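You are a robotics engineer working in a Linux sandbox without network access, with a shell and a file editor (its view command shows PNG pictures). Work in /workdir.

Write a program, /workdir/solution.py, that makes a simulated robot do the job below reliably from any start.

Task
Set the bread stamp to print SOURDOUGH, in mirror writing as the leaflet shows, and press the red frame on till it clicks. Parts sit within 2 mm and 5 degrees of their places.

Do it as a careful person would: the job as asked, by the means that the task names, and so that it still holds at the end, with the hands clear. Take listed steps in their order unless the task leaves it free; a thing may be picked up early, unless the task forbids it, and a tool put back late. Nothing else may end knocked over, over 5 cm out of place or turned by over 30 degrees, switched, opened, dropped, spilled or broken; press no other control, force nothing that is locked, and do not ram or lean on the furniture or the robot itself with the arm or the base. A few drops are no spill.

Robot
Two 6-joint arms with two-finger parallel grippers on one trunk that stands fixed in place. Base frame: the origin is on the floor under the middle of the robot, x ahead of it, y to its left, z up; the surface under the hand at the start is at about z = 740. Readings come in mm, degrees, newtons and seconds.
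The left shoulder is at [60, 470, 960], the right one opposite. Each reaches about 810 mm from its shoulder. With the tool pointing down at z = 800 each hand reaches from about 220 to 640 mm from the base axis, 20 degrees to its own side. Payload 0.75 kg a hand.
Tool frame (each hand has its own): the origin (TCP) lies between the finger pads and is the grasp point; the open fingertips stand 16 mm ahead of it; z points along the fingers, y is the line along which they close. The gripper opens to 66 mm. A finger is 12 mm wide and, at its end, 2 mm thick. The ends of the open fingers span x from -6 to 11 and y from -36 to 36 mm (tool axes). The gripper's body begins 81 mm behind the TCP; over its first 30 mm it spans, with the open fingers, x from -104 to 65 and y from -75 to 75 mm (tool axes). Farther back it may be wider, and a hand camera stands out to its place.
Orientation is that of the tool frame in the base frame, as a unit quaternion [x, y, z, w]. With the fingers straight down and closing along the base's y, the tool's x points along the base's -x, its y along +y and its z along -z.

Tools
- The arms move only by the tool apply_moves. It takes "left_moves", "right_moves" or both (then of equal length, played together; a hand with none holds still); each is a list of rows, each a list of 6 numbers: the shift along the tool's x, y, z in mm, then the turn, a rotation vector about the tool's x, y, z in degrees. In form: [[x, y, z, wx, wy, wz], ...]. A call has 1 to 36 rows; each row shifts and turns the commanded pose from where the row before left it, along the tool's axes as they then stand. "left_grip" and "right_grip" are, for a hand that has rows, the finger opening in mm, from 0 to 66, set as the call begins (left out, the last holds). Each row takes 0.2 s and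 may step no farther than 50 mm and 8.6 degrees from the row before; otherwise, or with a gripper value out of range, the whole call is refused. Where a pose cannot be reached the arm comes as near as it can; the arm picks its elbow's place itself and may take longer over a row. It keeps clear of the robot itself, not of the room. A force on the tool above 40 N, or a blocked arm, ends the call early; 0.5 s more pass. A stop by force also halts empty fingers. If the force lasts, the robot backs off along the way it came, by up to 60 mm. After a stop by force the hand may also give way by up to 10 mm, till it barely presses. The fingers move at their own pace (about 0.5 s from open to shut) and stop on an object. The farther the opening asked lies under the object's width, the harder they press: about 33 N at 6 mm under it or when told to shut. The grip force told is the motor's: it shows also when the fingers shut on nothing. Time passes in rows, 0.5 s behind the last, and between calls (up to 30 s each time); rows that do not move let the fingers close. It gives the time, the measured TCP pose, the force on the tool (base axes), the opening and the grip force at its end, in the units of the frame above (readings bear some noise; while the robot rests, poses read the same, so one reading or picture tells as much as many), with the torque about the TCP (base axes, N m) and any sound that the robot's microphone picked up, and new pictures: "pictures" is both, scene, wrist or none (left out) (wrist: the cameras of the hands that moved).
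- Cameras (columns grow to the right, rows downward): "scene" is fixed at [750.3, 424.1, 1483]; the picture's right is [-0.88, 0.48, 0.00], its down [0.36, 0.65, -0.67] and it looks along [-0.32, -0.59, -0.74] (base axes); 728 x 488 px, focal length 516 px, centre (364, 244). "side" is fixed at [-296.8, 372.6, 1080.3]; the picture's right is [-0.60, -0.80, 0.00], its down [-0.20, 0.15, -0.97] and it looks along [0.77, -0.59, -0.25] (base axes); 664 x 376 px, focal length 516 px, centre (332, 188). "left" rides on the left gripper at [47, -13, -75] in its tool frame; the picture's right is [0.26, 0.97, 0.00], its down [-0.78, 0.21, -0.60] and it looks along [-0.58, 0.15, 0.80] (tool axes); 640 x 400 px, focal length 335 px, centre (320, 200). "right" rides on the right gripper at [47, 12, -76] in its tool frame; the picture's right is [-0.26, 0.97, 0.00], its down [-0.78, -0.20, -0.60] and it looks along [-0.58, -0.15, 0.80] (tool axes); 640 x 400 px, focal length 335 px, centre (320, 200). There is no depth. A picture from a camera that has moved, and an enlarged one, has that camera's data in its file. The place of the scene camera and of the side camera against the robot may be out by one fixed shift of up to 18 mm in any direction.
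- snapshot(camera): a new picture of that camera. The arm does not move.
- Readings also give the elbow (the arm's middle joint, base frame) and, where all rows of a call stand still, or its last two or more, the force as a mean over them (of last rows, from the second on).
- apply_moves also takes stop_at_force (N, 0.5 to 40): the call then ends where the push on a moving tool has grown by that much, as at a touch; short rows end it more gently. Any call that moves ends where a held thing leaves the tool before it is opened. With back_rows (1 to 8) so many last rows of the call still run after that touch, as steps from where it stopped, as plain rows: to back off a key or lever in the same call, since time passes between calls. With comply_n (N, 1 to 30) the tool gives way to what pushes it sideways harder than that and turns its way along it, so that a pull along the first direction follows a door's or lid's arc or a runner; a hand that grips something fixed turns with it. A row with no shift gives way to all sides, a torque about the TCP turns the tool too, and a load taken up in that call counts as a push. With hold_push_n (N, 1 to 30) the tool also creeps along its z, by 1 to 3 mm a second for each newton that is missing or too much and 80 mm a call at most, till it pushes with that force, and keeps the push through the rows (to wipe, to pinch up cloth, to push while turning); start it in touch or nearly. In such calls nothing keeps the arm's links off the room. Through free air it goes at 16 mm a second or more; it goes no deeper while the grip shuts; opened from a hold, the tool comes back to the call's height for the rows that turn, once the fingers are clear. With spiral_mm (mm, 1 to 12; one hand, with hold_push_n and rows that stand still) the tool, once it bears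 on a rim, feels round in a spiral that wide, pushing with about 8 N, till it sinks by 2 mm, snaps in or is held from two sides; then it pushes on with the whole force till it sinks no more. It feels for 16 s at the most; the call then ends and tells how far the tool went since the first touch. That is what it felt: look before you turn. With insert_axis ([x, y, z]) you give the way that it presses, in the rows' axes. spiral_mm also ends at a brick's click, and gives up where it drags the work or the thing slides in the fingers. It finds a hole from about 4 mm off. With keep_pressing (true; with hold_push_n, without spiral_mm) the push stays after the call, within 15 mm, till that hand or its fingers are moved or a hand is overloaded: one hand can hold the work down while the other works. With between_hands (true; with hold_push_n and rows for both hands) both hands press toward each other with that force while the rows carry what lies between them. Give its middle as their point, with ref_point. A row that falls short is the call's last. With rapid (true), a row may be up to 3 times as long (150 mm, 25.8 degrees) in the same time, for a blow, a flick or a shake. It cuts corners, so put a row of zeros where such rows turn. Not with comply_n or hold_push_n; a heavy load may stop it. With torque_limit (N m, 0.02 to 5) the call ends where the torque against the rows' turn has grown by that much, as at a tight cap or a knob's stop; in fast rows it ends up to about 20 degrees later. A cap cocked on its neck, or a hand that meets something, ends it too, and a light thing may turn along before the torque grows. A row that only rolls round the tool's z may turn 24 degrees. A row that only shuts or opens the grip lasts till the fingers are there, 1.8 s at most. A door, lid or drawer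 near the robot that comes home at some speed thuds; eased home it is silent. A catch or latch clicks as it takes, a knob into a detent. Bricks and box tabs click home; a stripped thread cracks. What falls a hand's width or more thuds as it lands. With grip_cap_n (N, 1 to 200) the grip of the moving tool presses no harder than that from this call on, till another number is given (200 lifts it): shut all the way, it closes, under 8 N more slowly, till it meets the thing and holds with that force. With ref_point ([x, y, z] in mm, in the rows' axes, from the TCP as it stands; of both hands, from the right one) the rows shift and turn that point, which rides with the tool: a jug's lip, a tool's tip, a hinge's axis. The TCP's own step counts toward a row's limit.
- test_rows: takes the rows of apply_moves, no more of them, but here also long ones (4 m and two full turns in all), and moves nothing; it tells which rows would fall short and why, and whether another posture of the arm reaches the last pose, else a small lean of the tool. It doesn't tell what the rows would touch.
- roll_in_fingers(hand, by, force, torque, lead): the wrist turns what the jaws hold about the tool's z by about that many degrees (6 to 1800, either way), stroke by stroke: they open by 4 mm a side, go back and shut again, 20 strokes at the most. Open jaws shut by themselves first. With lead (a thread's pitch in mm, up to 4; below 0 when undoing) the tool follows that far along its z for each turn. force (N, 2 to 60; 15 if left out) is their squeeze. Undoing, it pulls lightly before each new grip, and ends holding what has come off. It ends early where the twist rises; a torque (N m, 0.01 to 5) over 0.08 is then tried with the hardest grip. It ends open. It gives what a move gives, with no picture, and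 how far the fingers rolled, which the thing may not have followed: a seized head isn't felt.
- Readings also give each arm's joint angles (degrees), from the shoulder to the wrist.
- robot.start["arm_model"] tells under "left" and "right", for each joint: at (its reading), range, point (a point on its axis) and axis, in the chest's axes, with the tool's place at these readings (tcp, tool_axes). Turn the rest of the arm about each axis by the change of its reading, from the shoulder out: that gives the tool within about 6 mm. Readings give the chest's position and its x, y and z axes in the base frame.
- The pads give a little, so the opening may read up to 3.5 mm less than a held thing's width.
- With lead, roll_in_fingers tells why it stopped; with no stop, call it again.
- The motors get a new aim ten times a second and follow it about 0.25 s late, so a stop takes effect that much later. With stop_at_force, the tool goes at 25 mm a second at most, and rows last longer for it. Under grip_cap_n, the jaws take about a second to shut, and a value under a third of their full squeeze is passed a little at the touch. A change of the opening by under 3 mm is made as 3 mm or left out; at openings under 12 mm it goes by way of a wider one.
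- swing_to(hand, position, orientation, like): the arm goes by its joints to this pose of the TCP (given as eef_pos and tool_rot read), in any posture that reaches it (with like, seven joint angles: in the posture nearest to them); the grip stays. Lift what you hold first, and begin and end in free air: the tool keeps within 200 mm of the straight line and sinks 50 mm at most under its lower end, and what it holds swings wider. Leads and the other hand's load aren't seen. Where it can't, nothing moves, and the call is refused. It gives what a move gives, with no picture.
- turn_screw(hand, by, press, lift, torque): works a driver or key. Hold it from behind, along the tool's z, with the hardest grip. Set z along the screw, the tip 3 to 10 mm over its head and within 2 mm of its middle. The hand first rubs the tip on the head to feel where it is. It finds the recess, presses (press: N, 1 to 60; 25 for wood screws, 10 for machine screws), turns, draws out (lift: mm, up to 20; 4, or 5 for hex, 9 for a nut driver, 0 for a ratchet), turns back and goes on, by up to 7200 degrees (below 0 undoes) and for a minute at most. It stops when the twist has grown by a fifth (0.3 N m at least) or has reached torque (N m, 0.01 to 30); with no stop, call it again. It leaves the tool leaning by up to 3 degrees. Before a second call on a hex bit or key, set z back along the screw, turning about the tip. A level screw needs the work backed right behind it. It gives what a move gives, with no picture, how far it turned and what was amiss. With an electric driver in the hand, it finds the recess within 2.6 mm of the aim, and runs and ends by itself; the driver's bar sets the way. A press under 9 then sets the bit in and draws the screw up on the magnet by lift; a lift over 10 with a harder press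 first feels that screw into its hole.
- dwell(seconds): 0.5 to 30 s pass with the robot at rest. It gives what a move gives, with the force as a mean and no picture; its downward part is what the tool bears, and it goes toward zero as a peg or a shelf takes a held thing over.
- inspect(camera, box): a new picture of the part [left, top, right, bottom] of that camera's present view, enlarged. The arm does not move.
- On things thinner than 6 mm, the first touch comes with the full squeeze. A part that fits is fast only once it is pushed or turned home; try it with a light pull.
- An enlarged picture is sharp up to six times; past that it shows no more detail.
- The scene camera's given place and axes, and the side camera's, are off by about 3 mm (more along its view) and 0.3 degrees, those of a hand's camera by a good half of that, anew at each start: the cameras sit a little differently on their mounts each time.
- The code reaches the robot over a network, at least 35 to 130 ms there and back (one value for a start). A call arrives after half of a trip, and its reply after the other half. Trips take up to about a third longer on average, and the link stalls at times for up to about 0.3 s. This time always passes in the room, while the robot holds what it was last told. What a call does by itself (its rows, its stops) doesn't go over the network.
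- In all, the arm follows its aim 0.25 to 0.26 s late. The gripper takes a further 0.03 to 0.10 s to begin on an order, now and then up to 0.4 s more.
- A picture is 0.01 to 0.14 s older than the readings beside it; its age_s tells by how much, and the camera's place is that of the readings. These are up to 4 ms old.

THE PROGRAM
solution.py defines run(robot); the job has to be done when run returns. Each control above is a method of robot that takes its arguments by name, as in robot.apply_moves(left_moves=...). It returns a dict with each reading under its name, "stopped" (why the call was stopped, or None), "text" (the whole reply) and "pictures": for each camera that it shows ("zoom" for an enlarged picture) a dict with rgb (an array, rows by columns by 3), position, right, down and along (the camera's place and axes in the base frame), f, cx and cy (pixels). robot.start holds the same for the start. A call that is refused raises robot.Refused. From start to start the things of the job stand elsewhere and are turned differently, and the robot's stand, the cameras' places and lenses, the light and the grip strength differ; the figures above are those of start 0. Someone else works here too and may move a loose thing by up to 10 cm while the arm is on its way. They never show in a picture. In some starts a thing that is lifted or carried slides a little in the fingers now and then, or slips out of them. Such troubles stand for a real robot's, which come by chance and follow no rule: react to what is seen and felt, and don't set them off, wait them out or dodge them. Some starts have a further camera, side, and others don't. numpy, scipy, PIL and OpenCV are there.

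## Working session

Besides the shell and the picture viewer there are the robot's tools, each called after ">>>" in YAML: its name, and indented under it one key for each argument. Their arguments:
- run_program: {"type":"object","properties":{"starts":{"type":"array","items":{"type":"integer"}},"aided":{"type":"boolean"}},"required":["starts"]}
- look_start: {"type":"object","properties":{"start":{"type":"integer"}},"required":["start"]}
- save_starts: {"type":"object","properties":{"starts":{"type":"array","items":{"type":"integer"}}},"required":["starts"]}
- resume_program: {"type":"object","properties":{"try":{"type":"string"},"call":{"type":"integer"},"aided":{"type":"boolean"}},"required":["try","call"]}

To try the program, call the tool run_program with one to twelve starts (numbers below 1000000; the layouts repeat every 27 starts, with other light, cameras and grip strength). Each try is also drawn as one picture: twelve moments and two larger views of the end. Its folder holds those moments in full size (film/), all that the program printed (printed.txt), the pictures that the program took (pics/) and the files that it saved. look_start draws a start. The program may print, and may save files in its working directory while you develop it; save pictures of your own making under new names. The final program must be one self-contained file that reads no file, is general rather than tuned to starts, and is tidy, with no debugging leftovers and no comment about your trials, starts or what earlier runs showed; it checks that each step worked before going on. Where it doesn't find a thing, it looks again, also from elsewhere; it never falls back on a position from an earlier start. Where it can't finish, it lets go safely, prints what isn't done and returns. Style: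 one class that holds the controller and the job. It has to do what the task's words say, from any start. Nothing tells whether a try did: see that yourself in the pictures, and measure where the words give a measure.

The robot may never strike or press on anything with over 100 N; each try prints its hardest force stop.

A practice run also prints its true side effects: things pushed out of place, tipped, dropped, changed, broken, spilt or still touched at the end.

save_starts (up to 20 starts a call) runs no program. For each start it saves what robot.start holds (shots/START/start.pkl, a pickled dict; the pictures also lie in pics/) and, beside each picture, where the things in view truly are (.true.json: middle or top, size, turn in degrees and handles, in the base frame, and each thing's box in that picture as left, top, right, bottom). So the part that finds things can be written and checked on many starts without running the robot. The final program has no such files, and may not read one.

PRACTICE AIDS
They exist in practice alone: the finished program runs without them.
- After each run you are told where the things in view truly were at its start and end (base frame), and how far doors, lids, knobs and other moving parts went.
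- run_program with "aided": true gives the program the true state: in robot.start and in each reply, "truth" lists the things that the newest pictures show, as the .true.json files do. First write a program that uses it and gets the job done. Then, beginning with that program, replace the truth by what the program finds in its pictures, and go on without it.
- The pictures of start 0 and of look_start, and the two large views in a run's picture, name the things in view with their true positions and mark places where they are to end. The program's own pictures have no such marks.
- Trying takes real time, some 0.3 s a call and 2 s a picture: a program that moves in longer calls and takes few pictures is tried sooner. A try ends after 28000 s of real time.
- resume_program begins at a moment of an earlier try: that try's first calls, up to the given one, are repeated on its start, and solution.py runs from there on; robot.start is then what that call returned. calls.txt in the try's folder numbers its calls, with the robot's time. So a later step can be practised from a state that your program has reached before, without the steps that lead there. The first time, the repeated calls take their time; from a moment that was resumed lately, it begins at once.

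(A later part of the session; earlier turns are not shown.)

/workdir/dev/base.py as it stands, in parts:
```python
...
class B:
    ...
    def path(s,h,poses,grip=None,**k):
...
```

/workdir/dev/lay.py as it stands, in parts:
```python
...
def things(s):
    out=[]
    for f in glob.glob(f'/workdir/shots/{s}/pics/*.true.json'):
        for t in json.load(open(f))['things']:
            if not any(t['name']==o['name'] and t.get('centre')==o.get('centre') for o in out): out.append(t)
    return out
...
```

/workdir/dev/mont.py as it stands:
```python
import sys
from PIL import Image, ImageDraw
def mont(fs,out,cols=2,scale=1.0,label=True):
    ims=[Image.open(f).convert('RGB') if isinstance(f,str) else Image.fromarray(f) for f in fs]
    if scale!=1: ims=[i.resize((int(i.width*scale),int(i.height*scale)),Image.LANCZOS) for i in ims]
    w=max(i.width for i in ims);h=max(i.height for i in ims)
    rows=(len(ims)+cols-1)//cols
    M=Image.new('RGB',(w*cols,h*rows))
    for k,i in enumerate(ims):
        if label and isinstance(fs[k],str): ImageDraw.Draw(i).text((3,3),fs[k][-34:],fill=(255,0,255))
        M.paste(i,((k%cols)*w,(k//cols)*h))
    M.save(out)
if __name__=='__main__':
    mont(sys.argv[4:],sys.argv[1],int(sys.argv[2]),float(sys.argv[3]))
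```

View /tmp/a.png

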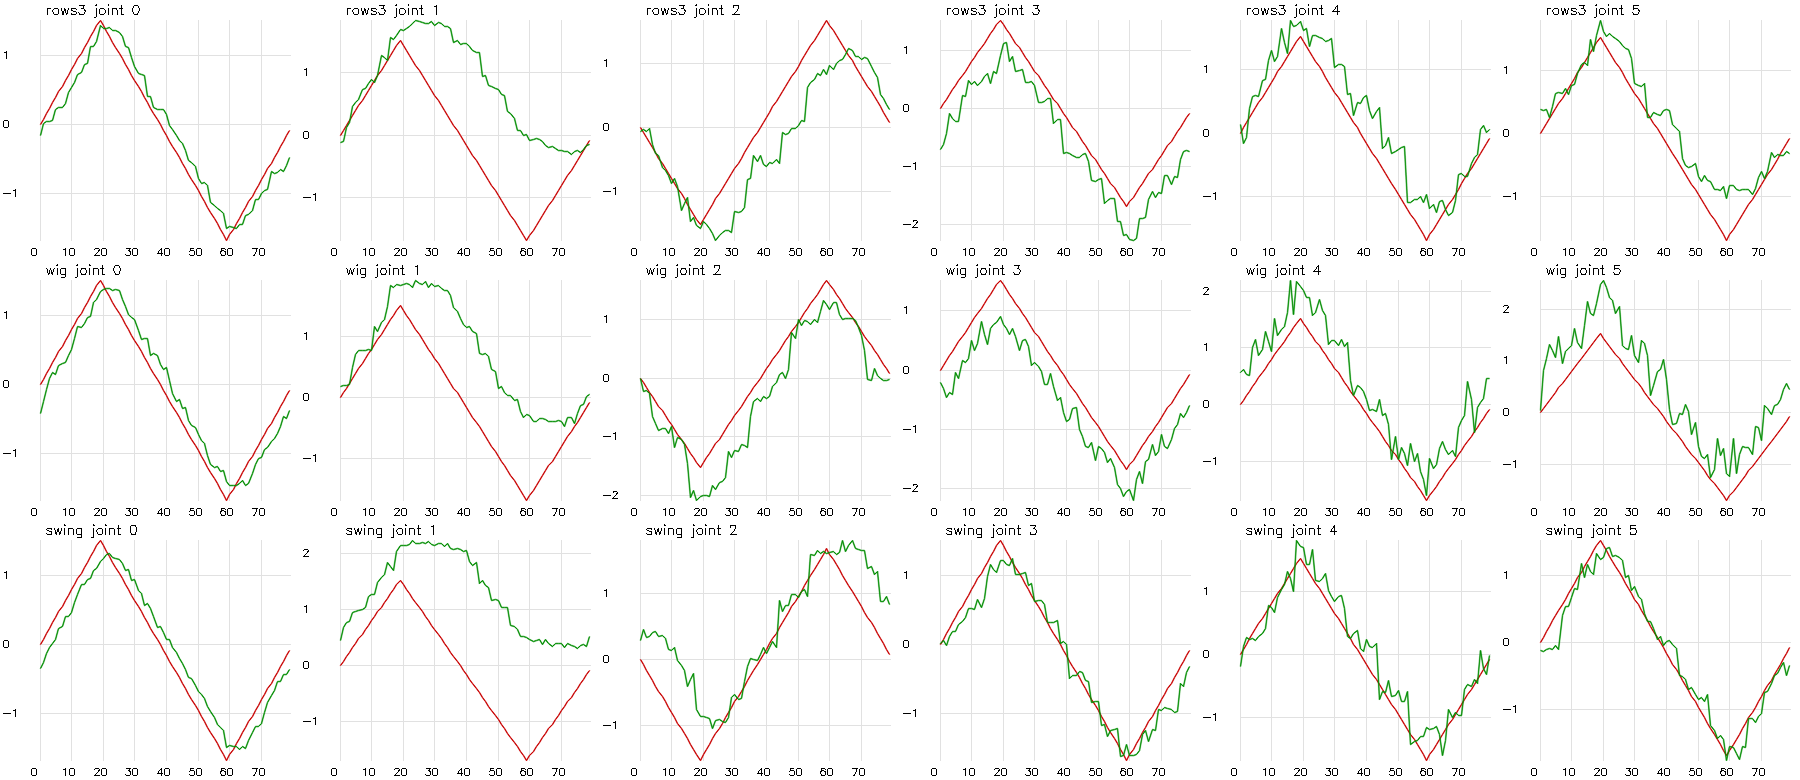

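```bash
cd /workdir; ls; ls dev src runs; for f in src/*.py; do echo "#### $f"; cat $f; done
```

```text
dev
pics
runs
shots
solution.py
src
start0
dev:
ba1.py
ba2.py
base.py
e1.py
e2.py
e3.py
fing.py
gridv.py
kin.py
lay.py
lib.py
mont.py
plot.py
t1.py
vis0.py

runs:
002_start1
004_start0
005_start0
006_start0
006_start3
007_start3
008_start3
009_start3
010_start0

src:
a_geom.py
b_parts.py
c_edges.py
d_fit.py
#### src/a_geom.py
import itertools

import cv2
import numpy as np
from scipy import ndimage
from scipy.spatial import ConvexHull
from scipy.spatial.transform import Rotation


# ---------------------------------------------------------------- poses (4 x 4, mm and degrees)

def shift(x=0.0, y=0.0, z=0.0):
    pose = np.eye(4)
    pose[:3, 3] = x, y, z
    return pose


def turn(x=0.0, y=0.0, z=0.0):
    """The turn by a rotation vector."""
    pose = np.eye(4)
    pose[:3, :3] = Rotation.from_rotvec([x, y, z], degrees=True).as_matrix()
    return pose


def inv(pose):
    return np.linalg.inv(pose)


def carry(pose, points):
    return np.asarray(points, float) @ pose[:3, :3].T + pose[:3, 3]


def twist(pose):
    """Shift and rotation vector of a pose, as six numbers."""
    return np.r_[pose[:3, 3], Rotation.from_matrix(pose[:3, :3]).as_rotvec(degrees=True)]


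def untwist(six):
    return shift(*six[:3]) @ turn(*six[3:])


def heading(pose):
    return np.degrees(np.arctan2(pose[1, 0], pose[0, 0]))


def lean(pose):
    return np.degrees(np.arccos(np.clip(pose[2, 2], -1, 1)))


def wrap(angle, period=360.0):
    return (angle + period / 2) % period - period / 2


def norm(vectors):
    return np.linalg.norm(vectors, axis=-1)


def box(x, y, z):
    """Corners of the box with these (low, high) extents."""
    return np.array(list(itertools.product(x, y, z)), float)


def planes(corners):
    """Face planes of the convex solid round some corners."""
    return np.unique(ConvexHull(corners).equations.round(6), axis=0)


def hidden(points, eye, solid, margin=0.0):
    """Which points a convex solid, grown by a margin, hides from the eye."""
    near = points @ solid[:, :3].T + solid[:, 3] - margin
    far = solid[:, :3] @ eye + solid[:, 3] - margin
    cut = near / np.where(np.abs(near - far) < 1e-9, 1e-9, near - far)
    enter = np.where((near > 0) & (far <= 0), cut, 0.0).max(axis=1)
    leave = np.where((near <= 0) & (far > 0), cut, 1.0).min(axis=1)
    return (enter < leave) & ~((near > 0) & (far > 0)).any(axis=1)

#### src/b_parts.py

# ---------------------------------------------------------------- the parts (mm)

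WORD = "SOURDOUGH"
TABLE_Z = 740.0

# A letter: origin under the middle of its foot, y toward the top of the glyph.
FOOT = (8.5, 13.0, 7.5)             # half length, half width, height
BODY = (8.5, 9.5, 23.5)
BEVEL = 0.8
GLYPH_TOP = 26.5
STROKE = 2.4
GLYPHS = {                          # middle lines of the mirrored strokes
    "S": [[(-5.1, 4.2), (-2.6, 6.6), (2.6, 6.6), (5.1, 4.2), (5.1, 2.2), (2.6, 0.3), (-2.6, -0.3), (-5.1, -2.2),
           (-5.1, -4.2), (-2.6, -6.6), (2.6, -6.6), (5.1, -4.2)]],
    "O": [[(2.0, 6.6), (5.1, 3.3), (5.1, -3.3), (2.0, -6.6), (-2.0, -6.6), (-5.1, -3.3), (-5.1, 3.3), (-2.0, 6.6),
           (2.0, 6.6)]],
    "U": [[(5.1, 6.6), (5.1, -3.3), (2.0, -6.6), (-2.0, -6.6), (-5.1, -3.3), (-5.1, 6.6)]],
    "R": [[(5.1, -6.6), (5.1, 6.6), (-2.6, 6.6), (-5.1, 4.6), (-5.1, 1.8), (-2.6, -0.2), (5.1, -0.2)],
          [(-0.5, -0.2), (-5.1, -6.6)]],
    "D": [[(5.1, 6.6), (-1.0, 6.6), (-5.1, 2.6), (-5.1, -2.6), (-1.0, -6.6), (5.1, -6.6), (5.1, 6.6)]],
    "G": [[(-5.1, 4.0), (-2.0, 6.6), (2.0, 6.6), (5.1, 3.3), (5.1, -3.3), (2.0, -6.6), (-2.6, -6.6), (-5.1, -4.0),
           (-5.1, -0.6), (-0.5, -0.6)]],
    "H": [[(5.1, 6.6), (5.1, -6.6)], [(-5.1, 6.6), (-5.1, -6.6)], [(-5.1, 0.0), (5.1, 0.0)]],
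    "E": [[(-5.1, 6.6), (5.1, 6.6), (5.1, -6.6), (-5.1, -6.6)], [(5.1, 0.0), (-3.0, 0.0)]],
    "Y": [[(5.1, 6.6), (0.0, 0.0), (-5.1, 6.6)], [(0.0, 0.0), (0.0, -6.6)]],
}
SYMMETRIC = "SOH"                   # the same after half a turn

# The stamp block: origin in the middle of its top face, x toward the word's first letter.
BLOCK = (115.0, 27.0, 30.0)
BLOCK_CORNER = 9.0
PITCH = 20.6
MOUTH = (9.7, 14.2)                 # half sizes of a pocket at the top of its chamfer
CHAMFER = 1.0
POCKET_DEPTH = 7.5
PIN = (102.0, 3.0, 6.0)             # place along x, radius, height

# The frame: origin in the middle of its underside.
FRAME = (113.5, 22.0, 10.0)
FRAME_CORNER = 7.0
WINDOW = (92.0, 10.0)
HOLE = 3.2

#### src/c_edges.py

# ---------------------------------------------------------------- edges that the parts show

# An edge sample is a row: its middle (3), half its run (3), a way across it (3), and the change
# of colour expected along that way.
ANY, DARKER, MOSTLY_DARKER, LESS_RED = range(4)
UP = np.array([0.0, 0.0, 1.0])


def edge(start, end, across, kind, piece=4.0):
    start, end = np.array(start, float), np.array(end, float)
    count = max(1, round(norm(end - start) / piece))
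    run = (end - start) / count
    rows = np.empty((count, 10))
    rows[:, :3] = start + (np.arange(count)[:, None] + 0.5) * run
    rows[:, 3:] = np.r_[0.4 * run, across, kind]
    return rows


def rim(half_x, half_y, corner=0.0, trim=0.0):
    """The sides of a level, rounded rectangle, each as (start, end, outward normal)."""
    sides = []
    for quarter in range(4):
        long, wide = (half_x, half_y) if quarter % 2 == 0 else (half_y, half_x)
        spin = turn(z=90 * quarter)[:3, :3]
        ends = [(long, -wide + corner + trim, 0), (long, wide - corner - trim, 0)]
        sides.append((spin @ ends[0], spin @ ends[1], spin[:, 0]))
        for angle in np.radians([15, 45, 75]) if corner else ():
            out = np.array([np.cos(angle), np.sin(angle), 0])
            middle = np.array([long - corner, wide - corner, 0]) + corner * out
            along = 0.15 * corner * np.cross(UP, out)
            sides.append((spin @ (middle - along), spin @ (middle + along), spin @ out))
    return sides


def ring(centre, radius, kind, inward=False):
    rows = []
    for angle in np.radians(np.arange(0, 360, 45)):
        out = np.array([np.cos(angle), np.sin(angle), 0])
        rows.append(np.r_[centre + radius * out, 0.15 * radius * np.cross(UP, out), -out if inward else out, kind])
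    return np.array(rows)


def glyph_mask(letter, scale, half=10.0):
    """The glyph as a picture, with rows along y and columns along x."""
    size = round(2 * half * scale)
    mask = np.zeros((size, size), np.uint8)

    def fixed(points):
        return np.round(((np.array(points) + half) * scale - 0.5) * 16).astype(np.int32)

    radius = STROKE / 2 - 0.5 / scale
    for line in map(np.array, GLYPHS[letter]):
        is_open = (line[0] != line[-1]).any()
        for k, (start, end) in enumerate(zip(line, line[1:])):
            along = (end - start) / norm(end - start) * radius
            side = np.array([-along[1], along[0]])
            cv2.circle(mask, tuple(map(int, fixed(end))), round(radius * scale * 16), 1, -1, shift=4)
            start = start - along * (is_open and k == 0)
            end = end + along * (is_open and k == len(line) - 2)
            cv2.fillConvexPoly(mask, fixed([start + side, end + side, end - side, start - side]), 1, shift=4)
    return mask


def glyph_outline(letter, scale=40):
    """Signed distance from the glyph, with points on its outline and their outward normals."""
    mask = glyph_mask(letter, scale)
    field = ndimage.distance_transform_edt(1 - mask) - ndimage.distance_transform_edt(mask)
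    field = ndimage.gaussian_filter(field / scale, 3)
    slope = np.stack(np.gradient(field)[::-1], -1) * scale
    pixels = np.vstack([c[::scale, 0] for c in cv2.findContours(mask, cv2.RETR_LIST, cv2.CHAIN_APPROX_NONE)[0]])
    normals = slope[pixels[:, 1], pixels[:, 0]]
    straight = norm(normals) > 0.97
    normals = normals[straight] / norm(normals[straight])[:, None]
    points = (pixels[straight] + 0.5) / scale - 10 - normals * field[pixels[straight, 1], pixels[straight, 0], None]
    return field, points, normals


OUTLINES = {letter: glyph_outline(letter) for letter in GLYPHS}
FOOT_BOX = box((-FOOT[0], FOOT[0]), (-FOOT[1], FOOT[1]), (0, FOOT[2]))
BODY_BOX = box((-BODY[0], BODY[0]), (-BODY[1], BODY[1]), (0, BODY[2] - BEVEL))
GLYPH_BOX = box((-6.3, 6.3), (-7.8, 7.8), (0, GLYPH_TOP))
LETTER_SOLIDS = [planes(FOOT_BOX), planes(BODY_BOX)]


def on_glyph(letter, points, eye, heights, margin):
    """Which lines of sight through the points meet the glyph at any of these heights."""
    field = OUTLINES[letter][0]
    meets = np.zeros(len(points), bool)
    for z in heights:
        xy = points[:, :2] + (eye[:2] - points[:, :2]) * ((z - points[:, 2]) / (eye[2] - points[:, 2]))[:, None]
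        cell = np.clip(((xy + 10) * len(field) / 20).astype(int), 0, len(field) - 1)
        meets |= field[cell[:, 1], cell[:, 0]] < margin
    return meets


def letter_edges(letter, eye):
    """The edges of a letter (of a blank one for None) that can be seen from the eye."""
    rows = []
    shoulder = BODY[2] - BEVEL
    for start, end, out in rim(*BODY[:2], trim=1.0):
        rows.append(edge(start + UP * shoulder, end + UP * shoulder, out, ANY, 2.5))
    for start, end, out in rim(*FOOT[:2], trim=0.5):
        if out @ (eye - start) > 0 or eye[2] < 0:
            rows.append(edge(start, end, out, ANY, 2.5))
        if abs(out[1]) > 0.5:
            rows.append(edge(start + UP * FOOT[2], end + UP * FOOT[2], out, ANY, 2.5))
    for sx, sy in itertools.product((-1, 1), repeat=2):
        rows.append(edge((sx * BODY[0], sy * BODY[1], FOOT[2]), (sx * BODY[0], sy * BODY[1], shoulder), UP, ANY, 2.5))
        rows.append(edge((sx * FOOT[0], sy * FOOT[1], 0), (sx * FOOT[0], sy * FOOT[1], FOOT[2]), UP, ANY, 2.5))
        rows.append(edge((sx * FOOT[0], sy * BODY[1], FOOT[2]), (sx * FOOT[0], sy * FOOT[1], FOOT[2]), UP, ANY))
    rows = np.vstack(rows)
    for solid in LETTER_SOLIDS:
        rows = rows[~hidden(rows[:, :3], eye, solid, -0.05)]
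    if letter is None or eye[2] < GLYPH_TOP + 15:
        return rows
    levels = np.linspace(BODY[2], GLYPH_TOP, 7)
    rows = rows[~on_glyph(letter, rows[:, :3], eye, levels, 0.4)]
    _, points, normals = OUTLINES[letter]
    facing = ((eye[:2] - points) * normals).sum(1) > 0
    middle = np.c_[points, np.where(facing, BODY[2], GLYPH_TOP)]
    across = np.c_[-normals, np.zeros(len(points))]
    glyph = np.c_[middle, 0.3 * np.cross(UP, across), across, np.full(len(points), DARKER)]
    return np.vstack([rows, glyph[~on_glyph(letter, middle - 0.4 * across, eye, levels, 0.2)]])


def pocket_x(index):
    return (len(WORD) // 2 - index) * PITCH


def block_parts():
    """The block's edges that always show, and those that show only from the side they face."""
    always, sided = [], []
    for start, end, out in rim(*BLOCK[:2], BLOCK_CORNER):
        always.append(edge(start, end, out, ANY, 6))
        sided.append(edge(start - UP * BLOCK[2], end - UP * BLOCK[2], out, ANY, 12))
    for index in range(len(WORD)):
        centre = np.array([pocket_x(index), 0, 0])
        for start, end, out in rim(*MOUTH, trim=1.0):
            always.append(edge(centre + start, centre + end, -out, MOSTLY_DARKER, 6))
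    for side in (-1, 1):
        always.append(ring(np.array([side * PIN[0], 0, PIN[2]]), PIN[1] - 1.0, MOSTLY_DARKER))
    return np.vstack(always), np.vstack(sided)


def pocket_walls():
    """Upper and lower edges of the pockets' walls; 'across' is the way that a wall faces."""
    upper, lower = [], []
    for index in range(len(WORD)):
        centre = np.array([pocket_x(index), 0, 0])
        for start, end, out in rim(MOUTH[0] - CHAMFER, MOUTH[1] - CHAMFER, trim=1.0):
            upper.append(edge(centre + start - UP * CHAMFER, centre + end - UP * CHAMFER, -out, DARKER, 6))
            lower.append(edge(centre + start - UP * POCKET_DEPTH, centre + end - UP * POCKET_DEPTH, -out, DARKER, 6))
    return np.vstack(upper), np.vstack(lower)


BLOCK_TOP, BLOCK_BASE = block_parts()
WALL_TOP, WALL_BASE = pocket_walls()


def facing_part(rows, eye):
    """How squarely the face under each edge looks at the eye."""
    sight = eye - rows[:, :3]
    return (sight * rows[:, 6:9]).sum(1) / norm(sight)


def block_edges(eye):
    upper, lower = WALL_TOP.copy(), WALL_BASE.copy()
    faces = facing_part(upper, eye)
    upper[faces < 0.04, 9] = ANY
    at_rim = lower[:, :3] + (eye - lower[:, :3]) * ((POCKET_DEPTH - CHAMFER) / (eye[2] + POCKET_DEPTH))
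    inside = ((np.abs(at_rim[:, 0] - np.round(lower[:, 0] / PITCH) * PITCH) < MOUTH[0] - CHAMFER)
              & (np.abs(at_rim[:, 1]) < MOUTH[1] - CHAMFER))
    lower[:, 6:9] *= -1
    return np.vstack([BLOCK_TOP, BLOCK_BASE[facing_part(BLOCK_BASE, eye) > 0.05], upper[faces > -0.45],
                      lower[inside & (faces > 0.06)]])


def frame_parts():
    top = [edge(start + UP * FRAME[2], end + UP * FRAME[2], out, LESS_RED, 6)
           for start, end, out in rim(*FRAME[:2], FRAME_CORNER)]
    top += [edge(start + UP * FRAME[2], end + UP * FRAME[2], -out, LESS_RED, 5)
            for start, end, out in rim(*WINDOW, trim=0.5)]
    holes = [ring(np.array([side * PIN[0], 0, FRAME[2]]), HOLE, DARKER, inward=True) for side in (-1, 1)]
    return np.vstack(top), np.vstack(holes)


FRAME_TOP, FRAME_HOLES = frame_parts()


def frame_edges(eye):
    top = FRAME_TOP.copy()
    faces = facing_part(top, eye) > 0.04
    base = top[faces]
    base[:, 2] = 0
    top[faces, 9] = MOSTLY_DARKER
    at_top = base[:, :3] + (eye - base[:, :3]) * (FRAME[2] / eye[2])
    in_window = (np.abs(base[:, :2]) < np.add(WINDOW, 0.1)).all(1)
    return np.vstack([top, FRAME_HOLES, base[~in_window | (np.abs(at_top[:, :2]) < WINDOW).all(1)]])

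#### src/d_fit.py

# ---------------------------------------------------------------- fitting a part to pictures

def project(view, points):
    """Pixels and depths of base-frame points."""
    offset = np.asarray(points, float) - view["position"]
    depth = np.maximum(offset @ view["along"], 1.0)
    pixels = np.stack([offset @ view["right"], offset @ view["down"]], -1) * (view["f"] / depth[..., None])
    return pixels + (view["cx"], view["cy"]), depth


def in_picture(view, pixels, border=0.0):
    size = np.array(view["rgb"].shape[1::-1])
    return ((pixels > border) & (pixels < size - border)).all(-1)


def colours_at(image, pixels):
    pixels = (pixels - 0.5).astype(np.float32)
    return cv2.remap(image, pixels[..., 0], pixels[..., 1], cv2.INTER_LINEAR, borderMode=cv2.BORDER_REPLICATE)


def edge_candidates(view, pose, rows, pivot, reach, blockers):
    """Search a picture across each edge sample. Gives the samples that can be seen, how a change of
    the pose moves them, and the offsets (mm) and strengths of the best colour steps near each."""
    points = carry(pose, rows[:, :3])
    pixels, depth = project(view, points)
    seen = in_picture(view, pixels, 4) & (depth > 20)
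    for solid, margin in itertools.chain(view["fingers"], blockers):
        seen &= ~hidden(points, view["position"], solid, margin)
    run = project(view, points + rows[:, 3:6] @ pose[:3, :3].T)[0] - pixels
    seen &= norm(run) > 0.2 * norm(rows[:, 3:6]) * view["f"] / depth
    if seen.sum() < 6:
        return None
    rows, points, pixels, depth, run = rows[seen], points[seen], pixels[seen], depth[seen], run[seen]
    normal = run[:, ::-1] * (1, -1) / norm(run)[:, None]
    across = project(view, points + 0.1 * rows[:, 6:9] @ pose[:3, :3].T)[0] - pixels
    normal *= np.where((normal * across).sum(1) < 0, -1, 1)[:, None]
    pixel_mm = depth / view["f"]
    stride = max(0.7, reach / np.median(pixel_mm) / 60)
    steps = np.arange(-(count := int(reach / np.median(pixel_mm) / stride) + 5), count + 1) * stride
    spots = pixels[:, None] + steps[:, None] * normal[:, None]
    image = view["rgb"].astype(np.float32)
    profile = np.mean([colours_at(image, spots + t * run[:, None]) for t in np.linspace(-1, 1, 7)], axis=0)
    level = ndimage.gaussian_filter1d(profile.mean(2), 2.5, axis=1) + 25
    step = 4 * ndimage.gaussian_filter1d(profile, 1.3, axis=1, order=1)
    grey = step.mean(2)
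    tint = step - grey[..., None] * profile / (profile.mean(2, keepdims=True) + 5)
    size = np.sqrt(grey ** 2 + 3 * (tint ** 2).sum(2))
    red = step[..., 0] - step[..., 1]
    kind = rows[:, 9, None]
    answer = np.select([kind == DARKER, kind == MOSTLY_DARKER, kind == LESS_RED],
                       [-grey, np.where(grey < 0, size, 0.3 * size), -red], size)
    left, middle, right = answer[:, :-2], answer[:, 1:-1], answer[:, 2:]
    peak = (middle > left) & (middle >= right) & (middle > 0) & in_picture(view, spots[:, 1:-1], 2)
    contrast = np.where(peak, middle / level[:, 1:-1], 0.0) ** 2
    strength = contrast / (contrast + np.where(kind == DARKER, 0.1, 0.06) ** 2)
    offset = steps[1:-1] + stride * 0.5 * (left - right) / np.minimum(left - 2 * middle + right, -1e-6)
    best = np.argsort(-contrast, axis=1)[:, :3 + int(reach)]
    pull = (normal @ [view["right"], view["down"]]
            - ((pixels - (view["cx"], view["cy"])) * normal).sum(1)[:, None] / view["f"] * view["along"])
    pull = pull @ pose[:3, :3]
    motion = np.c_[pull, np.radians(np.cross(rows[:, :3] - pivot, pull))]
    return (rows, motion, np.take_along_axis(offset, best, 1) * pixel_mm[:, None],
            np.take_along_axis(strength, best, 1), pixel_mm)


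def fit_part(views, edges, pose, pivot=(0, 0, 0), doubt=(8, 4), reaches=(4, 1.5, 0.8), blockers=()):
    """Move a part's pose till its edges lie on the pictures' edges.

    doubt is how far off the given pose may be (mm, degrees); reaches are the search widths of the
    rounds. Gives the pose, the share of the visible edge samples that were found, and those samples
    with how well each was found.
    """
    first, pivot = pose, np.array(pivot, float)
    prior = 1 / np.repeat(doubt, 3) ** 2
    chance = np.random.default_rng(0)
    for round_, reach in enumerate(reaches):
        found = [edge_candidates(view, pose, edges(carry(inv(pose), view["position"])), pivot, reach, blockers)
                 for view in views]
        found = [each for each in found if each is not None]
        if not found:
            return first, 0.0, np.zeros((0, 11))
        rows, motion, offset, strength, pixel_mm = (np.concatenate(part) for part in zip(*found))
        so_far = twist(inv(first @ shift(*pivot)) @ pose @ shift(*pivot))
        sharp = np.maximum(0.8 * pixel_mm, 0.12)
        tries = np.zeros((40 if round_ == 0 else 8 if reach > 1 else 1, 6))
        tries[1:, :3] = chance.uniform(-0.8, 0.8, (len(tries) - 1, 3)) * reach * (1, 1, 0.3)
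        tries[1:, 5] = chance.uniform(-0.5, 0.5, len(tries) - 1) * min(doubt[1], reach)
        for slack in np.geomspace(0.35 * reach, 0.1, 9):
            width = np.maximum(sharp, slack)
            miss = offset - (tries @ motion.T)[..., None]
            vote = strength * np.exp(-0.5 * (miss / width[:, None]) ** 2)
            share = vote / (vote.sum(2, keepdims=True) + 0.15) / (9 * width[:, None] ** 2)
            normal = (share.sum(2)[:, None] * motion.T) @ motion + np.diag(prior)
            wish = (share * miss).sum(2) @ motion - prior * (so_far + tries)
            tries += np.linalg.solve(normal, wish[..., None])[..., 0]
        miss = offset - (tries @ motion.T)[..., None]
        hits = (strength * np.exp(-0.5 * (miss / (sharp[:, None] + 0.05 * reach)) ** 2)).max(2)
        best = np.argmax(hits.sum(1) - 2 * ((so_far + tries) ** 2) @ prior)
        pose = pose @ shift(*pivot) @ untwist(tries[best]) @ shift(*-pivot)
    return pose, hits[best].mean(), np.c_[rows, hits[best]]
```

```bash
cd /workdir; for f in dev/kin.py dev/base.py dev/lib.py dev/lay.py dev/t1.py dev/e3.py; do echo "#### $f"; cat $f; done
```

```text
#### dev/kin.py
import numpy as np
from scipy.spatial.transform import Rotation
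def rot(axis, deg):
    return Rotation.from_euler(axis, deg, degrees=True).as_matrix()
UP=np.hypot(300,60); FORE=300.; HAND=199.7
def fk(q,sh):
    # q: yaw, shoulder (from vertical, forward +), elbow bend, roll, pitch, spin ; links along local z
    R=rot('z',q[0])@rot('y',q[1]); p=sh+UP*R[:,2]
    R=R@rot('y',q[2]); p=p+FORE*R[:,2]
    R=R@rot('z',q[3])@rot('y',q[4])@rot('z',q[5])
    return p+HAND*R[:,2],R
def ik(p,R,sh):
    w=p-HAND*R[:,2]-sh; r=np.hypot(w[0],w[1]); d=np.linalg.norm(w)
    yaw=np.degrees(np.arctan2(w[1],w[0]))
    c=(d*d-UP*UP-FORE*FORE)/(2*UP*FORE)
    el=np.arccos(np.clip(c,-1,1))
    s=np.degrees(np.arctan2(r,w[2])-np.arctan2(FORE*np.sin(el),UP+FORE*np.cos(el))); el=np.degrees(el)
    M=(rot('z',yaw)@rot('y',s+el)).T@R
    return np.array([yaw,s,el,np.degrees(np.arctan2(M[1,2],M[0,2])),np.degrees(np.arccos(M[2,2])),np.degrees(np.arctan2(M[2,1],-M[2,0]))])
#### dev/base.py
import pickle
from PIL import Image
R=Rotation
np.set_printoptions(precision=2,suppress=True,linewidth=200)
DOWN=np.diag([-1.,1,-1])
def Rz(a): return rot('z',a)
def Ry(a): return rot('y',a)
def Rx(a): return rot('x',a)
class B:
    def __init__(s,robot):
        s.r=robot; s.st=dict(robot.start); s.log=[]
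        s.sh={'left':np.array([60,470,960.]),'right':np.array([60,-470,960.])}
        s.cmd={h:s.pose(h) for h in s.sh}
    def pose(s,h): return np.array(s.st[h+'_eef_pos']),R.from_quat(s.st[h+'_tool_rot']).as_matrix()
    def q(s,h): return ik(*s.pose(h),s.sh[h])
    def qc(s,h): return ik(*s.cmd[h],s.sh[h])
    def path(s,h,poses,grip=None,**k):
        p0,R0=s.cmd[h]; rows=[]
        for p,Rm in poses:
            rows.append([float(v) for v in np.r_[R0.T@(p-p0),R.from_matrix(R0.T@Rm).as_rotvec(degrees=True)]]); p0,R0=p,Rm
        if grip is not None: k[h+'_grip']=grip
        r=s.r.apply_moves(**{h+'_moves':rows},**k); s.st.update(r); s.cmd[h]=(p0,R0)
        if r['stopped'] or np.linalg.norm(s.pose(h)[0]-p0)>25: print('resync',r['stopped'],s.pose(h)[0]-p0); s.cmd[h]=s.pose(h)
        s.log.append((h,s.st['t'],s.qc(h),s.q(h),s.pose(h),s.cmd[h],s.st[h+'_contact_force'],s.st[h+'_wrist_torque'],s.st[h+'_joint angles']))
        return r
    def go(s,h,p,Rm,step=30,quiet=False,**k):
        p0,R0=s.cmd[h]; rv=R.from_matrix(R0.T@Rm).as_rotvec(degrees=True); d=np.array(p)-p0
        n=int(max(1,np.ceil(np.linalg.norm(d)/step),np.ceil(np.linalg.norm(rv)/8)))
        r=s.path(h,[(p0+d*(i+1)/n,R0@R.from_rotvec(rv*(i+1)/n,degrees=True).as_matrix()) for i in range(n)],**k)
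        p1,R1=s.pose(h)
        if not quiet: print('go',np.array(p),'err',p1-p,R.from_matrix(R1@Rm.T).as_rotvec(degrees=True),r['stopped'],s.st[h+'_contact_force'],s.q(h)-s.qc(h))
        return r
    def shot(s,n,cam,box=None):
        r=s.r.snapshot(camera=cam) if box is None else s.r.inspect(camera=cam,box=[int(v) for v in box])
        p=r['pictures'][cam if box is None else 'zoom']
        Image.fromarray(p['rgb']).save(n+'.png'); pickle.dump((p,{k:v for k,v in s.st.items() if k!='pictures'}),open(n+'.pkl','wb'))
        return p
    def dump(s): pickle.dump(s.log,open('log.pkl','wb'))
#### dev/lib.py
import glob,pickle,sys,json,time,os
for f in sorted(glob.glob('/workdir/src/[a-g]_*.py')): exec(compile(open(f).read(),f,'exec'))
np.set_printoptions(precision=2,suppress=True,linewidth=200)
def draw(view,pose,rows,im=None,k=1):
    if im is None: im=cv2.resize(view['rgb'],None,fx=k,fy=k,interpolation=cv2.INTER_CUBIC)
    a=project(view,carry(pose,rows[:,:3]-rows[:,3:6]))[0]*k-.5;b=project(view,carry(pose,rows[:,:3]+rows[:,3:6]))[0]*k-.5
    for i,(p,q) in enumerate(zip(a,b)):
        if np.abs(p).max()>5000: continue
        h=rows[i,10] if rows.shape[1]>10 else 1
        cv2.line(im,tuple((p*16).astype(int).tolist()),tuple((q*16).astype(int).tolist()),(0,255,0) if h>0.4 else (255,0,255),1,cv2.LINE_AA,4)
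    return im
def tile(ims,cols,out='/tmp/a.png',k=1):
    if k!=1: ims=[cv2.resize(i,None,fx=k,fy=k,interpolation=cv2.INTER_AREA) for i in ims]
    h=max(i.shape[0] for i in ims);w=max(i.shape[1] for i in ims); M=np.zeros((h*((len(ims)+cols-1)//cols),w*cols,3),np.uint8)
    for n,i in enumerate(ims):
        if i.ndim==2: i=np.dstack([i]*3)
        M[n//cols*h:n//cols*h+i.shape[0],n%cols*w:n%cols*w+i.shape[1]]=i
    cv2.imwrite(out,M[...,::-1])
def text(im,s,y=14):
    cv2.putText(im,s,(3,y),0,.5,(0,0,0),3); cv2.putText(im,s,(3,y),0,.5,(255,255,0),1); return im
#### dev/lay.py
import json,pickle,glob,numpy as np
def things(s):
    out=[]
    for f in glob.glob(f'/workdir/shots/{s}/pics/*.true.json'):
        for t in json.load(open(f))['things']:
            if not any(t['name']==o['name'] and t.get('centre')==o.get('centre') for o in out): out.append(t)
    return out
if __name__=='__main__':
  for s in range(27):
    d=pickle.load(open(f'shots/{s}/start.pkl','rb'))
    T=things(s)
    print(s,list(d['pictures']),d['pictures']['scene']['position'],d['pictures']['scene']['f'],d['pictures']['scene']['rgb'].shape,d['pictures']['left']['f'],d['pictures']['left']['rgb'].shape,d['left_eef_pos'],d['right_eef_pos'],d['chest position'])
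    print('   ',' '.join(f"{t['name'][7]}({t['centre'][0]:.0f},{t['centre'][1]:.0f},{t['yaw']:.0f})" for t in T if t['name'].startswith('letter')))
    print('   ','; '.join(f"{t['name']} {t.get('centre')} {t.get('size')} {t.get('yaw')}" for t in T if not t['name'].startswith('letter')))
#### dev/t1.py
exec(open('/workdir/dev/lib.py').read())
d='runs/009_start3/'
truth={'s':(361,-274,-150),'u':(321,-174,-25),'r':(370,-87,-77),'d':(553,-443,-24),'g':(365,-398,-142),'h':(428,-151,-65),'e':(532,-335,-98),'y':(377,-155,-85)}
ims=[];keep=[]
for f in 's0 s1 d0 d1 e0 e1 r0 r1 u0 y1 g0 g1 h1 u1'.split():
    n='y' if f=='u0' else f[0]
    p=pickle.load(open(d+f+'.pkl','rb'))[0]; t=truth[n]; p['fingers']=[]
    T=shift(t[0],t[1],740)@turn(z=t[2]); t0=time.time()
    P,sc,rows=fit_part([p],lambda e:letter_edges(n.upper(),e),T,(0,0,22),reaches=(5,2,1,.5))
    print(f,round(sc,2),len(rows),P[:3,3]-T[:3,3],twist(P@inv(T))[3:],round(time.time()-t0,2)); ims.append(draw(p,P,rows)[:,100:560]); keep.append((n.upper(),p,P))
pickle.dump(keep,open('/tmp/keep.pkl','wb'))
tile(ims[:12],4)
#### dev/e3.py
def run(robot):
    b=B(robot); h='right'; sh=b.sh[h]
    b.go('left',[250,300,1016],DOWN)
    Rt=Rz(-90)@DOWN@Ry(20); P=np.array([476,-120,850.])
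    b.go(h,P+[0,0,50],Rt); b.go(h,P,Rt)
    D=np.array([.25,.8,.45,.15,.15,.15])
    def swing(q):
        p,Rm=fk(q,sh); t=b.st['t']; r=robot.swing_to(hand=h,position=p.tolist(),orientation=R.from_matrix(Rm).as_quat().tolist()); b.st.update(r); b.cmd[h]=(p,Rm)
        b.log.append((h,b.st['t'],b.qc(h),b.q(h)))
    def rows(q): b.path(h,[fk(q,sh)])
    def rows3(q): b.path(h,[fk(q,sh)]*3)
    def wig(q): b.path(h,[fk(q+[0,0,0,0,0,3],sh),fk(q,sh),fk(q,sh)])
    for name,f in (('rows3',rows3),('wig',wig),('swing',swing)):
        b.log=[]; q0=b.qc(h); off=0; t=b.st['t']
        for d,n in ((0.08,20),(-0.08,40),(0.08,20)):
            for i in range(n):
                off+=d; f(q0+off*np.array([1,1,-1,1,1,1]))
        print(name,b.st['t']-t); pickle.dump(b.log,open(name+'.pkl','wb'))
```

View /workdir/start0/pics/000_scene.png

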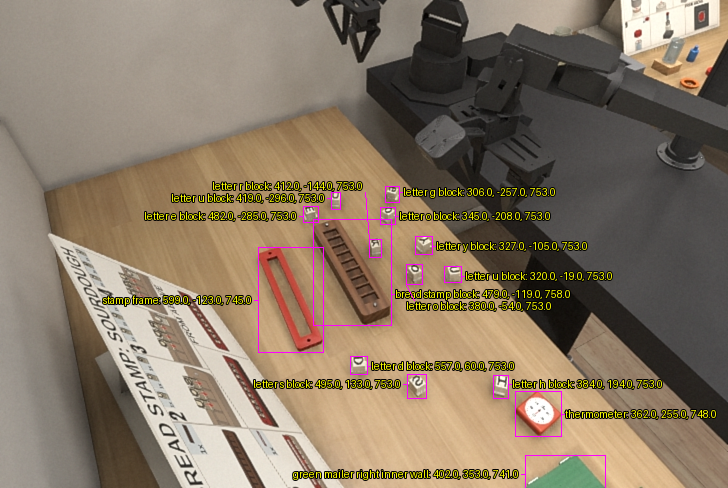

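```bash
cd /workdir; ls runs/005_start0 runs/005_start0/film runs/009_start3; python3 dev/mont.py /tmp/a.png 3 0.8 runs/005_start0/{a0,a1,b0,b1,b2,c0,c1,c2}.png; cat runs/005_start0/printed.txt | head -30; python3 - <<'E'
import sys; sys.path.insert(0,'dev')
from lay import things
for t in things(0): print(t)
E
```

```text
runs/005_start0:
a0.pkl
a0.png
a1.pkl
a1.png
b0.pkl
b0.png
b1.pkl
b1.png
b2.pkl
b2.png
c0.pkl
c0.png
c1.pkl
c1.png
c2.pkl
c2.png
calls.txt
film
film.png
g0.pkl
g0.png
g1.pkl
g1.png
pics
printed.txt
solution.py

runs/005_start0/film:
00_0s.png
01_12s.png
02_17s.png
03_28s.png
04_34s.png
05_45s.png
06_51s.png
07_63s.png
08_69s.png
09_80s.png
10_85s.png
11_96s.png

runs/009_start3:
calls.txt
d0.pkl
d0.png
d1.pkl
d1.png
e0.pkl
e0.png
e1.pkl
e1.png
film
film.png
g0.pkl
g0.png
g1.pkl
g1.png
h0.pkl
h0.png
h1.pkl
h1.png
pics
printed.txt
r0.pkl
r0.png
r1.pkl
r1.png
s0.pkl
s0.png
s1.pkl
s1.png
side.pkl
side.png
solution.py
u0.pkl
u0.png
u1.pkl
u1.png
w0.pkl
w0.png
w18.pkl
w18.png
w30.pkl
w30.png
w45.pkl
w45.png
w66.pkl
w66.png
y0.pkl
y0.png
y1.pkl
y1.png
go [ 476 -190  900] err [ 1.9 -4.2 -1.6] [-0.73  0.24 -0.81] None [-8.3, -6.6, 0.2] [33.6, 33.1, 0.0, 72.5, -0.5, 74.9, -55.5]
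go [ 476 -190  900] err [ 2.   0.6 -2. ] [-0.   -0.49  0.4 ] None [7.5, 4.2, 0.8] [34.0, 33.1, 0.0, 72.6, -0.2, 74.0, -56.4]
go [ 476 -190  820] err [2.6 3.3 7.8] [ 0.4  -0.24  0.4 ] None [1.6, 0.1, 3.2] [34.0, 38.6, 0.0, 77.1, 0.1, 63.9, -56.5]
go [ 476 -190  820] err [-2.1 -0.2 -1.8] [ 0.24 -0.08 -0.16] None [2.7, 1.1, 2.8] [34.1, 38.6, 0.0, 79.2, 0.0, 62.1, -55.8]
t: 9.1
left_eef_pos: [249.0, 241.3, 1016.1]
left_tool_rot: [0.002, 1.0, 0.009, -0.005]
left_contact_force: [3.2, -5.0, 0.3]
left_wrist_torque: [0.04, 0.09, 0.11]
left_width: 66.0
left_gripper_force: 0.0
left_joint angles: [50.5, -10.3, 0.0, 110.0, -0.2, 81.5, 50.3]
left_elbow: [63.0, 466.1, 1266.1]
right_eef_pos: [473.9, -190.2, 818.2]
right_tool_rot: [-0.706, 0.708, 0.001, 0.002]
right_contact_force: [2.7, 1.1, 2.8]
right_wrist_torque: [0.02, 0.13, 0.09]
right_width: 66.0
right_gripper_force: 0.1
right_joint angles: [34.1, 38.6, 0.0, 79.2, 0.0, 62.1, -55.8]
right_elbow: [254.1, -339.0, 1156.9]
right joints allow a turn about the tool's z of: [230.0, -120.0]
chest position: [-0.0, -0.2, 960.1]
chest axes: [[1.0, 0.0, 0.0], [0.0, 1.0, 0.0], [0.0, 0.0, 1.0]]
dict_keys(['stopped', 'text', 't', 'left_eef_pos', 'left_tool_rot', 'left_contact_force', 'left_wrist_torque', 'left_width', 'left_gripper_force', 'left_joint angles', 'left_elbow', 'right_eef_pos', 'right_tool_rot', 'right_contact_force', 'right_wrist_torque', 'right_width', 'right_gripper_force', 'right_joint angles', 'right_elbow', "right joints allow a turn about the tool's z of", 'chest position', 'chest axes', 'pictures'])
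go [ 476 -230  830] err [-1.6 -2.8 -2.7] [0.16 0.95 0.02] None [-10.4, -9.1, 2.4] [40.6, 51.3, 0.0, 61.1, -26.7, 93.7, -45.3]
go [ 476 -230  830] err [ 0.5 -0.6 -0.4] [-0.28  0.15 -0.05] None [-11.5, -10.0, 1.9] [40.8, 51.7, 0.0, 60.0, -27.3, 94.4, -44.9]
go [ 476 -190  830] err [-3.   2.7 -7.7] [-1.13  0.32  0.16] None [10.6, 7.5, -3.7] [34.7, 39.0, 0.0, 77.4, -1.0, 64.5, -55.0]
go [ 476 -190  830] err [-0.3  0.   0. ] [-0.08 -0.24  0.16] None [10.8, 7.8, -3.7] [34.1, 37.8, 0.0, 78.2, -0.3, 64.0, -55.9]
axis 0 1
{'name': 'bread stamp block', 'centre': [479.0, -119.0, 758.0], 'size': [230.0, 54.0, 36.0], 'yaw': -93.0, 'tilt': 0, 'foot_top_z': [740.0, 776.0], 'box': [219, 209, 339, 253]}
{'name': 'letter s block', 'centre': [495.0, 133.0, 753.0], 'size': [17.0, 26.0, 27.0], 'yaw': -174.0, 'tilt': 0, 'foot_top_z': [740.0, 767.0], 'box': [133, 249, 153, 270]}
{'name': 'letter o block', 'centre': [345.0, -208.0, 753.0], 'size': [17.0, 26.0, 27.0], 'yaw': 108.0, 'tilt': 0, 'foot_top_z': [740.0, 767.0], 'box': [357, 231, 373, 243]}
{'name': 'letter u block', 'centre': [320.0, -19.0, 753.0], 'size': [17.0, 26.0, 27.0], 'yaw': 71.0, 'tilt': 0, 'foot_top_z': [740.0, 767.0], 'box': [275, 260, 287, 266]}
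{'name': 'letter r block', 'centre': [412.0, -144.0, 753.0], 'size': [17.0, 26.0, 27.0], 'yaw': 164.0, 'tilt': 0, 'foot_top_z': [740.0, 767.0], 'box': [306, 229, 322, 246]}
{'name': 'letter d block', 'centre': [557.0, 60.0, 753.0], 'size': [17.0, 26.0, 27.0], 'yaw': -113.0, 'tilt': 0, 'foot_top_z': [740.0, 767.0], 'box': [167, 230, 178, 249]}
{'name': 'letter o block', 'centre': [380.0, -54.0, 753.0], 'size': [17.0, 26.0, 27.0], 'yaw': 1.0, 'tilt': 0, 'foot_top_z': [740.0, 767.0], 'box': [271, 244, 290, 263]}
{'name': 'letter u block', 'centre': [419.0, -296.0, 753.0], 'size': [17.0, 26.0, 27.0], 'yaw': 148.0, 'tilt': 0, 'foot_top_z': [740.0, 767.0], 'box': [368, 213, 382, 228]}
{'name': 'letter g block', 'centre': [306.0, -257.0, 753.0], 'size': [17.0, 26.0, 27.0], 'yaw': -142.0, 'tilt': 0, 'foot_top_z': [740.0, 767.0]}
{'name': 'letter h block', 'centre': [384.0, 194.0, 753.0], 'size': [17.0, 26.0, 27.0], 'yaw': -45.0, 'tilt': 0, 'foot_top_z': [740.0, 767.0], 'box': [112, 283, 137, 306]}
{'name': 'stamp frame', 'centre': [599.0, -123.0, 745.0], 'size': [227.0, 44.0, 10.0], 'yaw': -94.0, 'tilt': 0, 'foot_top_z': [740.0, 750.0], 'box': [196, 205, 305, 233]}
{'name': 'letter y block', 'centre': [327.0, -105.0, 753.0], 'size': [17.0, 26.0, 27.0], 'yaw': -85.0, 'tilt': 0, 'foot_top_z': [740.0, 767.0], 'box': [317, 246, 330, 254]}
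{'name': 'letter e block', 'centre': [482.0, -285.0, 753.0], 'size': [17.0, 26.0, 27.0], 'yaw': -98.0, 'tilt': 0, 'foot_top_z': [740.0, 767.0], 'box': [343, 206, 357, 222]}
{'name': 'thermometer', 'centre': [362.0, 255.0, 748.0], 'size': [48.0, 48.0, 17.0], 'yaw': -82.0, 'tilt': 0, 'foot_top_z': [740.0, 757.0], 'box': [53, 300, 105, 326]}
{'name': 'green mailer right inner wall', 'centre': [402.0, 353.0, 741.0], 'handles': [[402.0, 333.0, 741.0]], 'moves': 'turns', 'axis': [-1.0, 0.0, 0.0], 'pivot': [402.0, 382.0, 741.0], 'now': 0.0, 'shut_open': [90.0, 0.0], 'box': [0, 311, 18, 342]}
{'name': 'salt box', 'centre': [537.0, 330.0, 748.0], 'size': [55.0, 38.0, 17.0], 'yaw': -98.0, 'tilt': 0, 'foot_top_z': [740.0, 757.0], 'box': [0, 271, 18, 294]}
```

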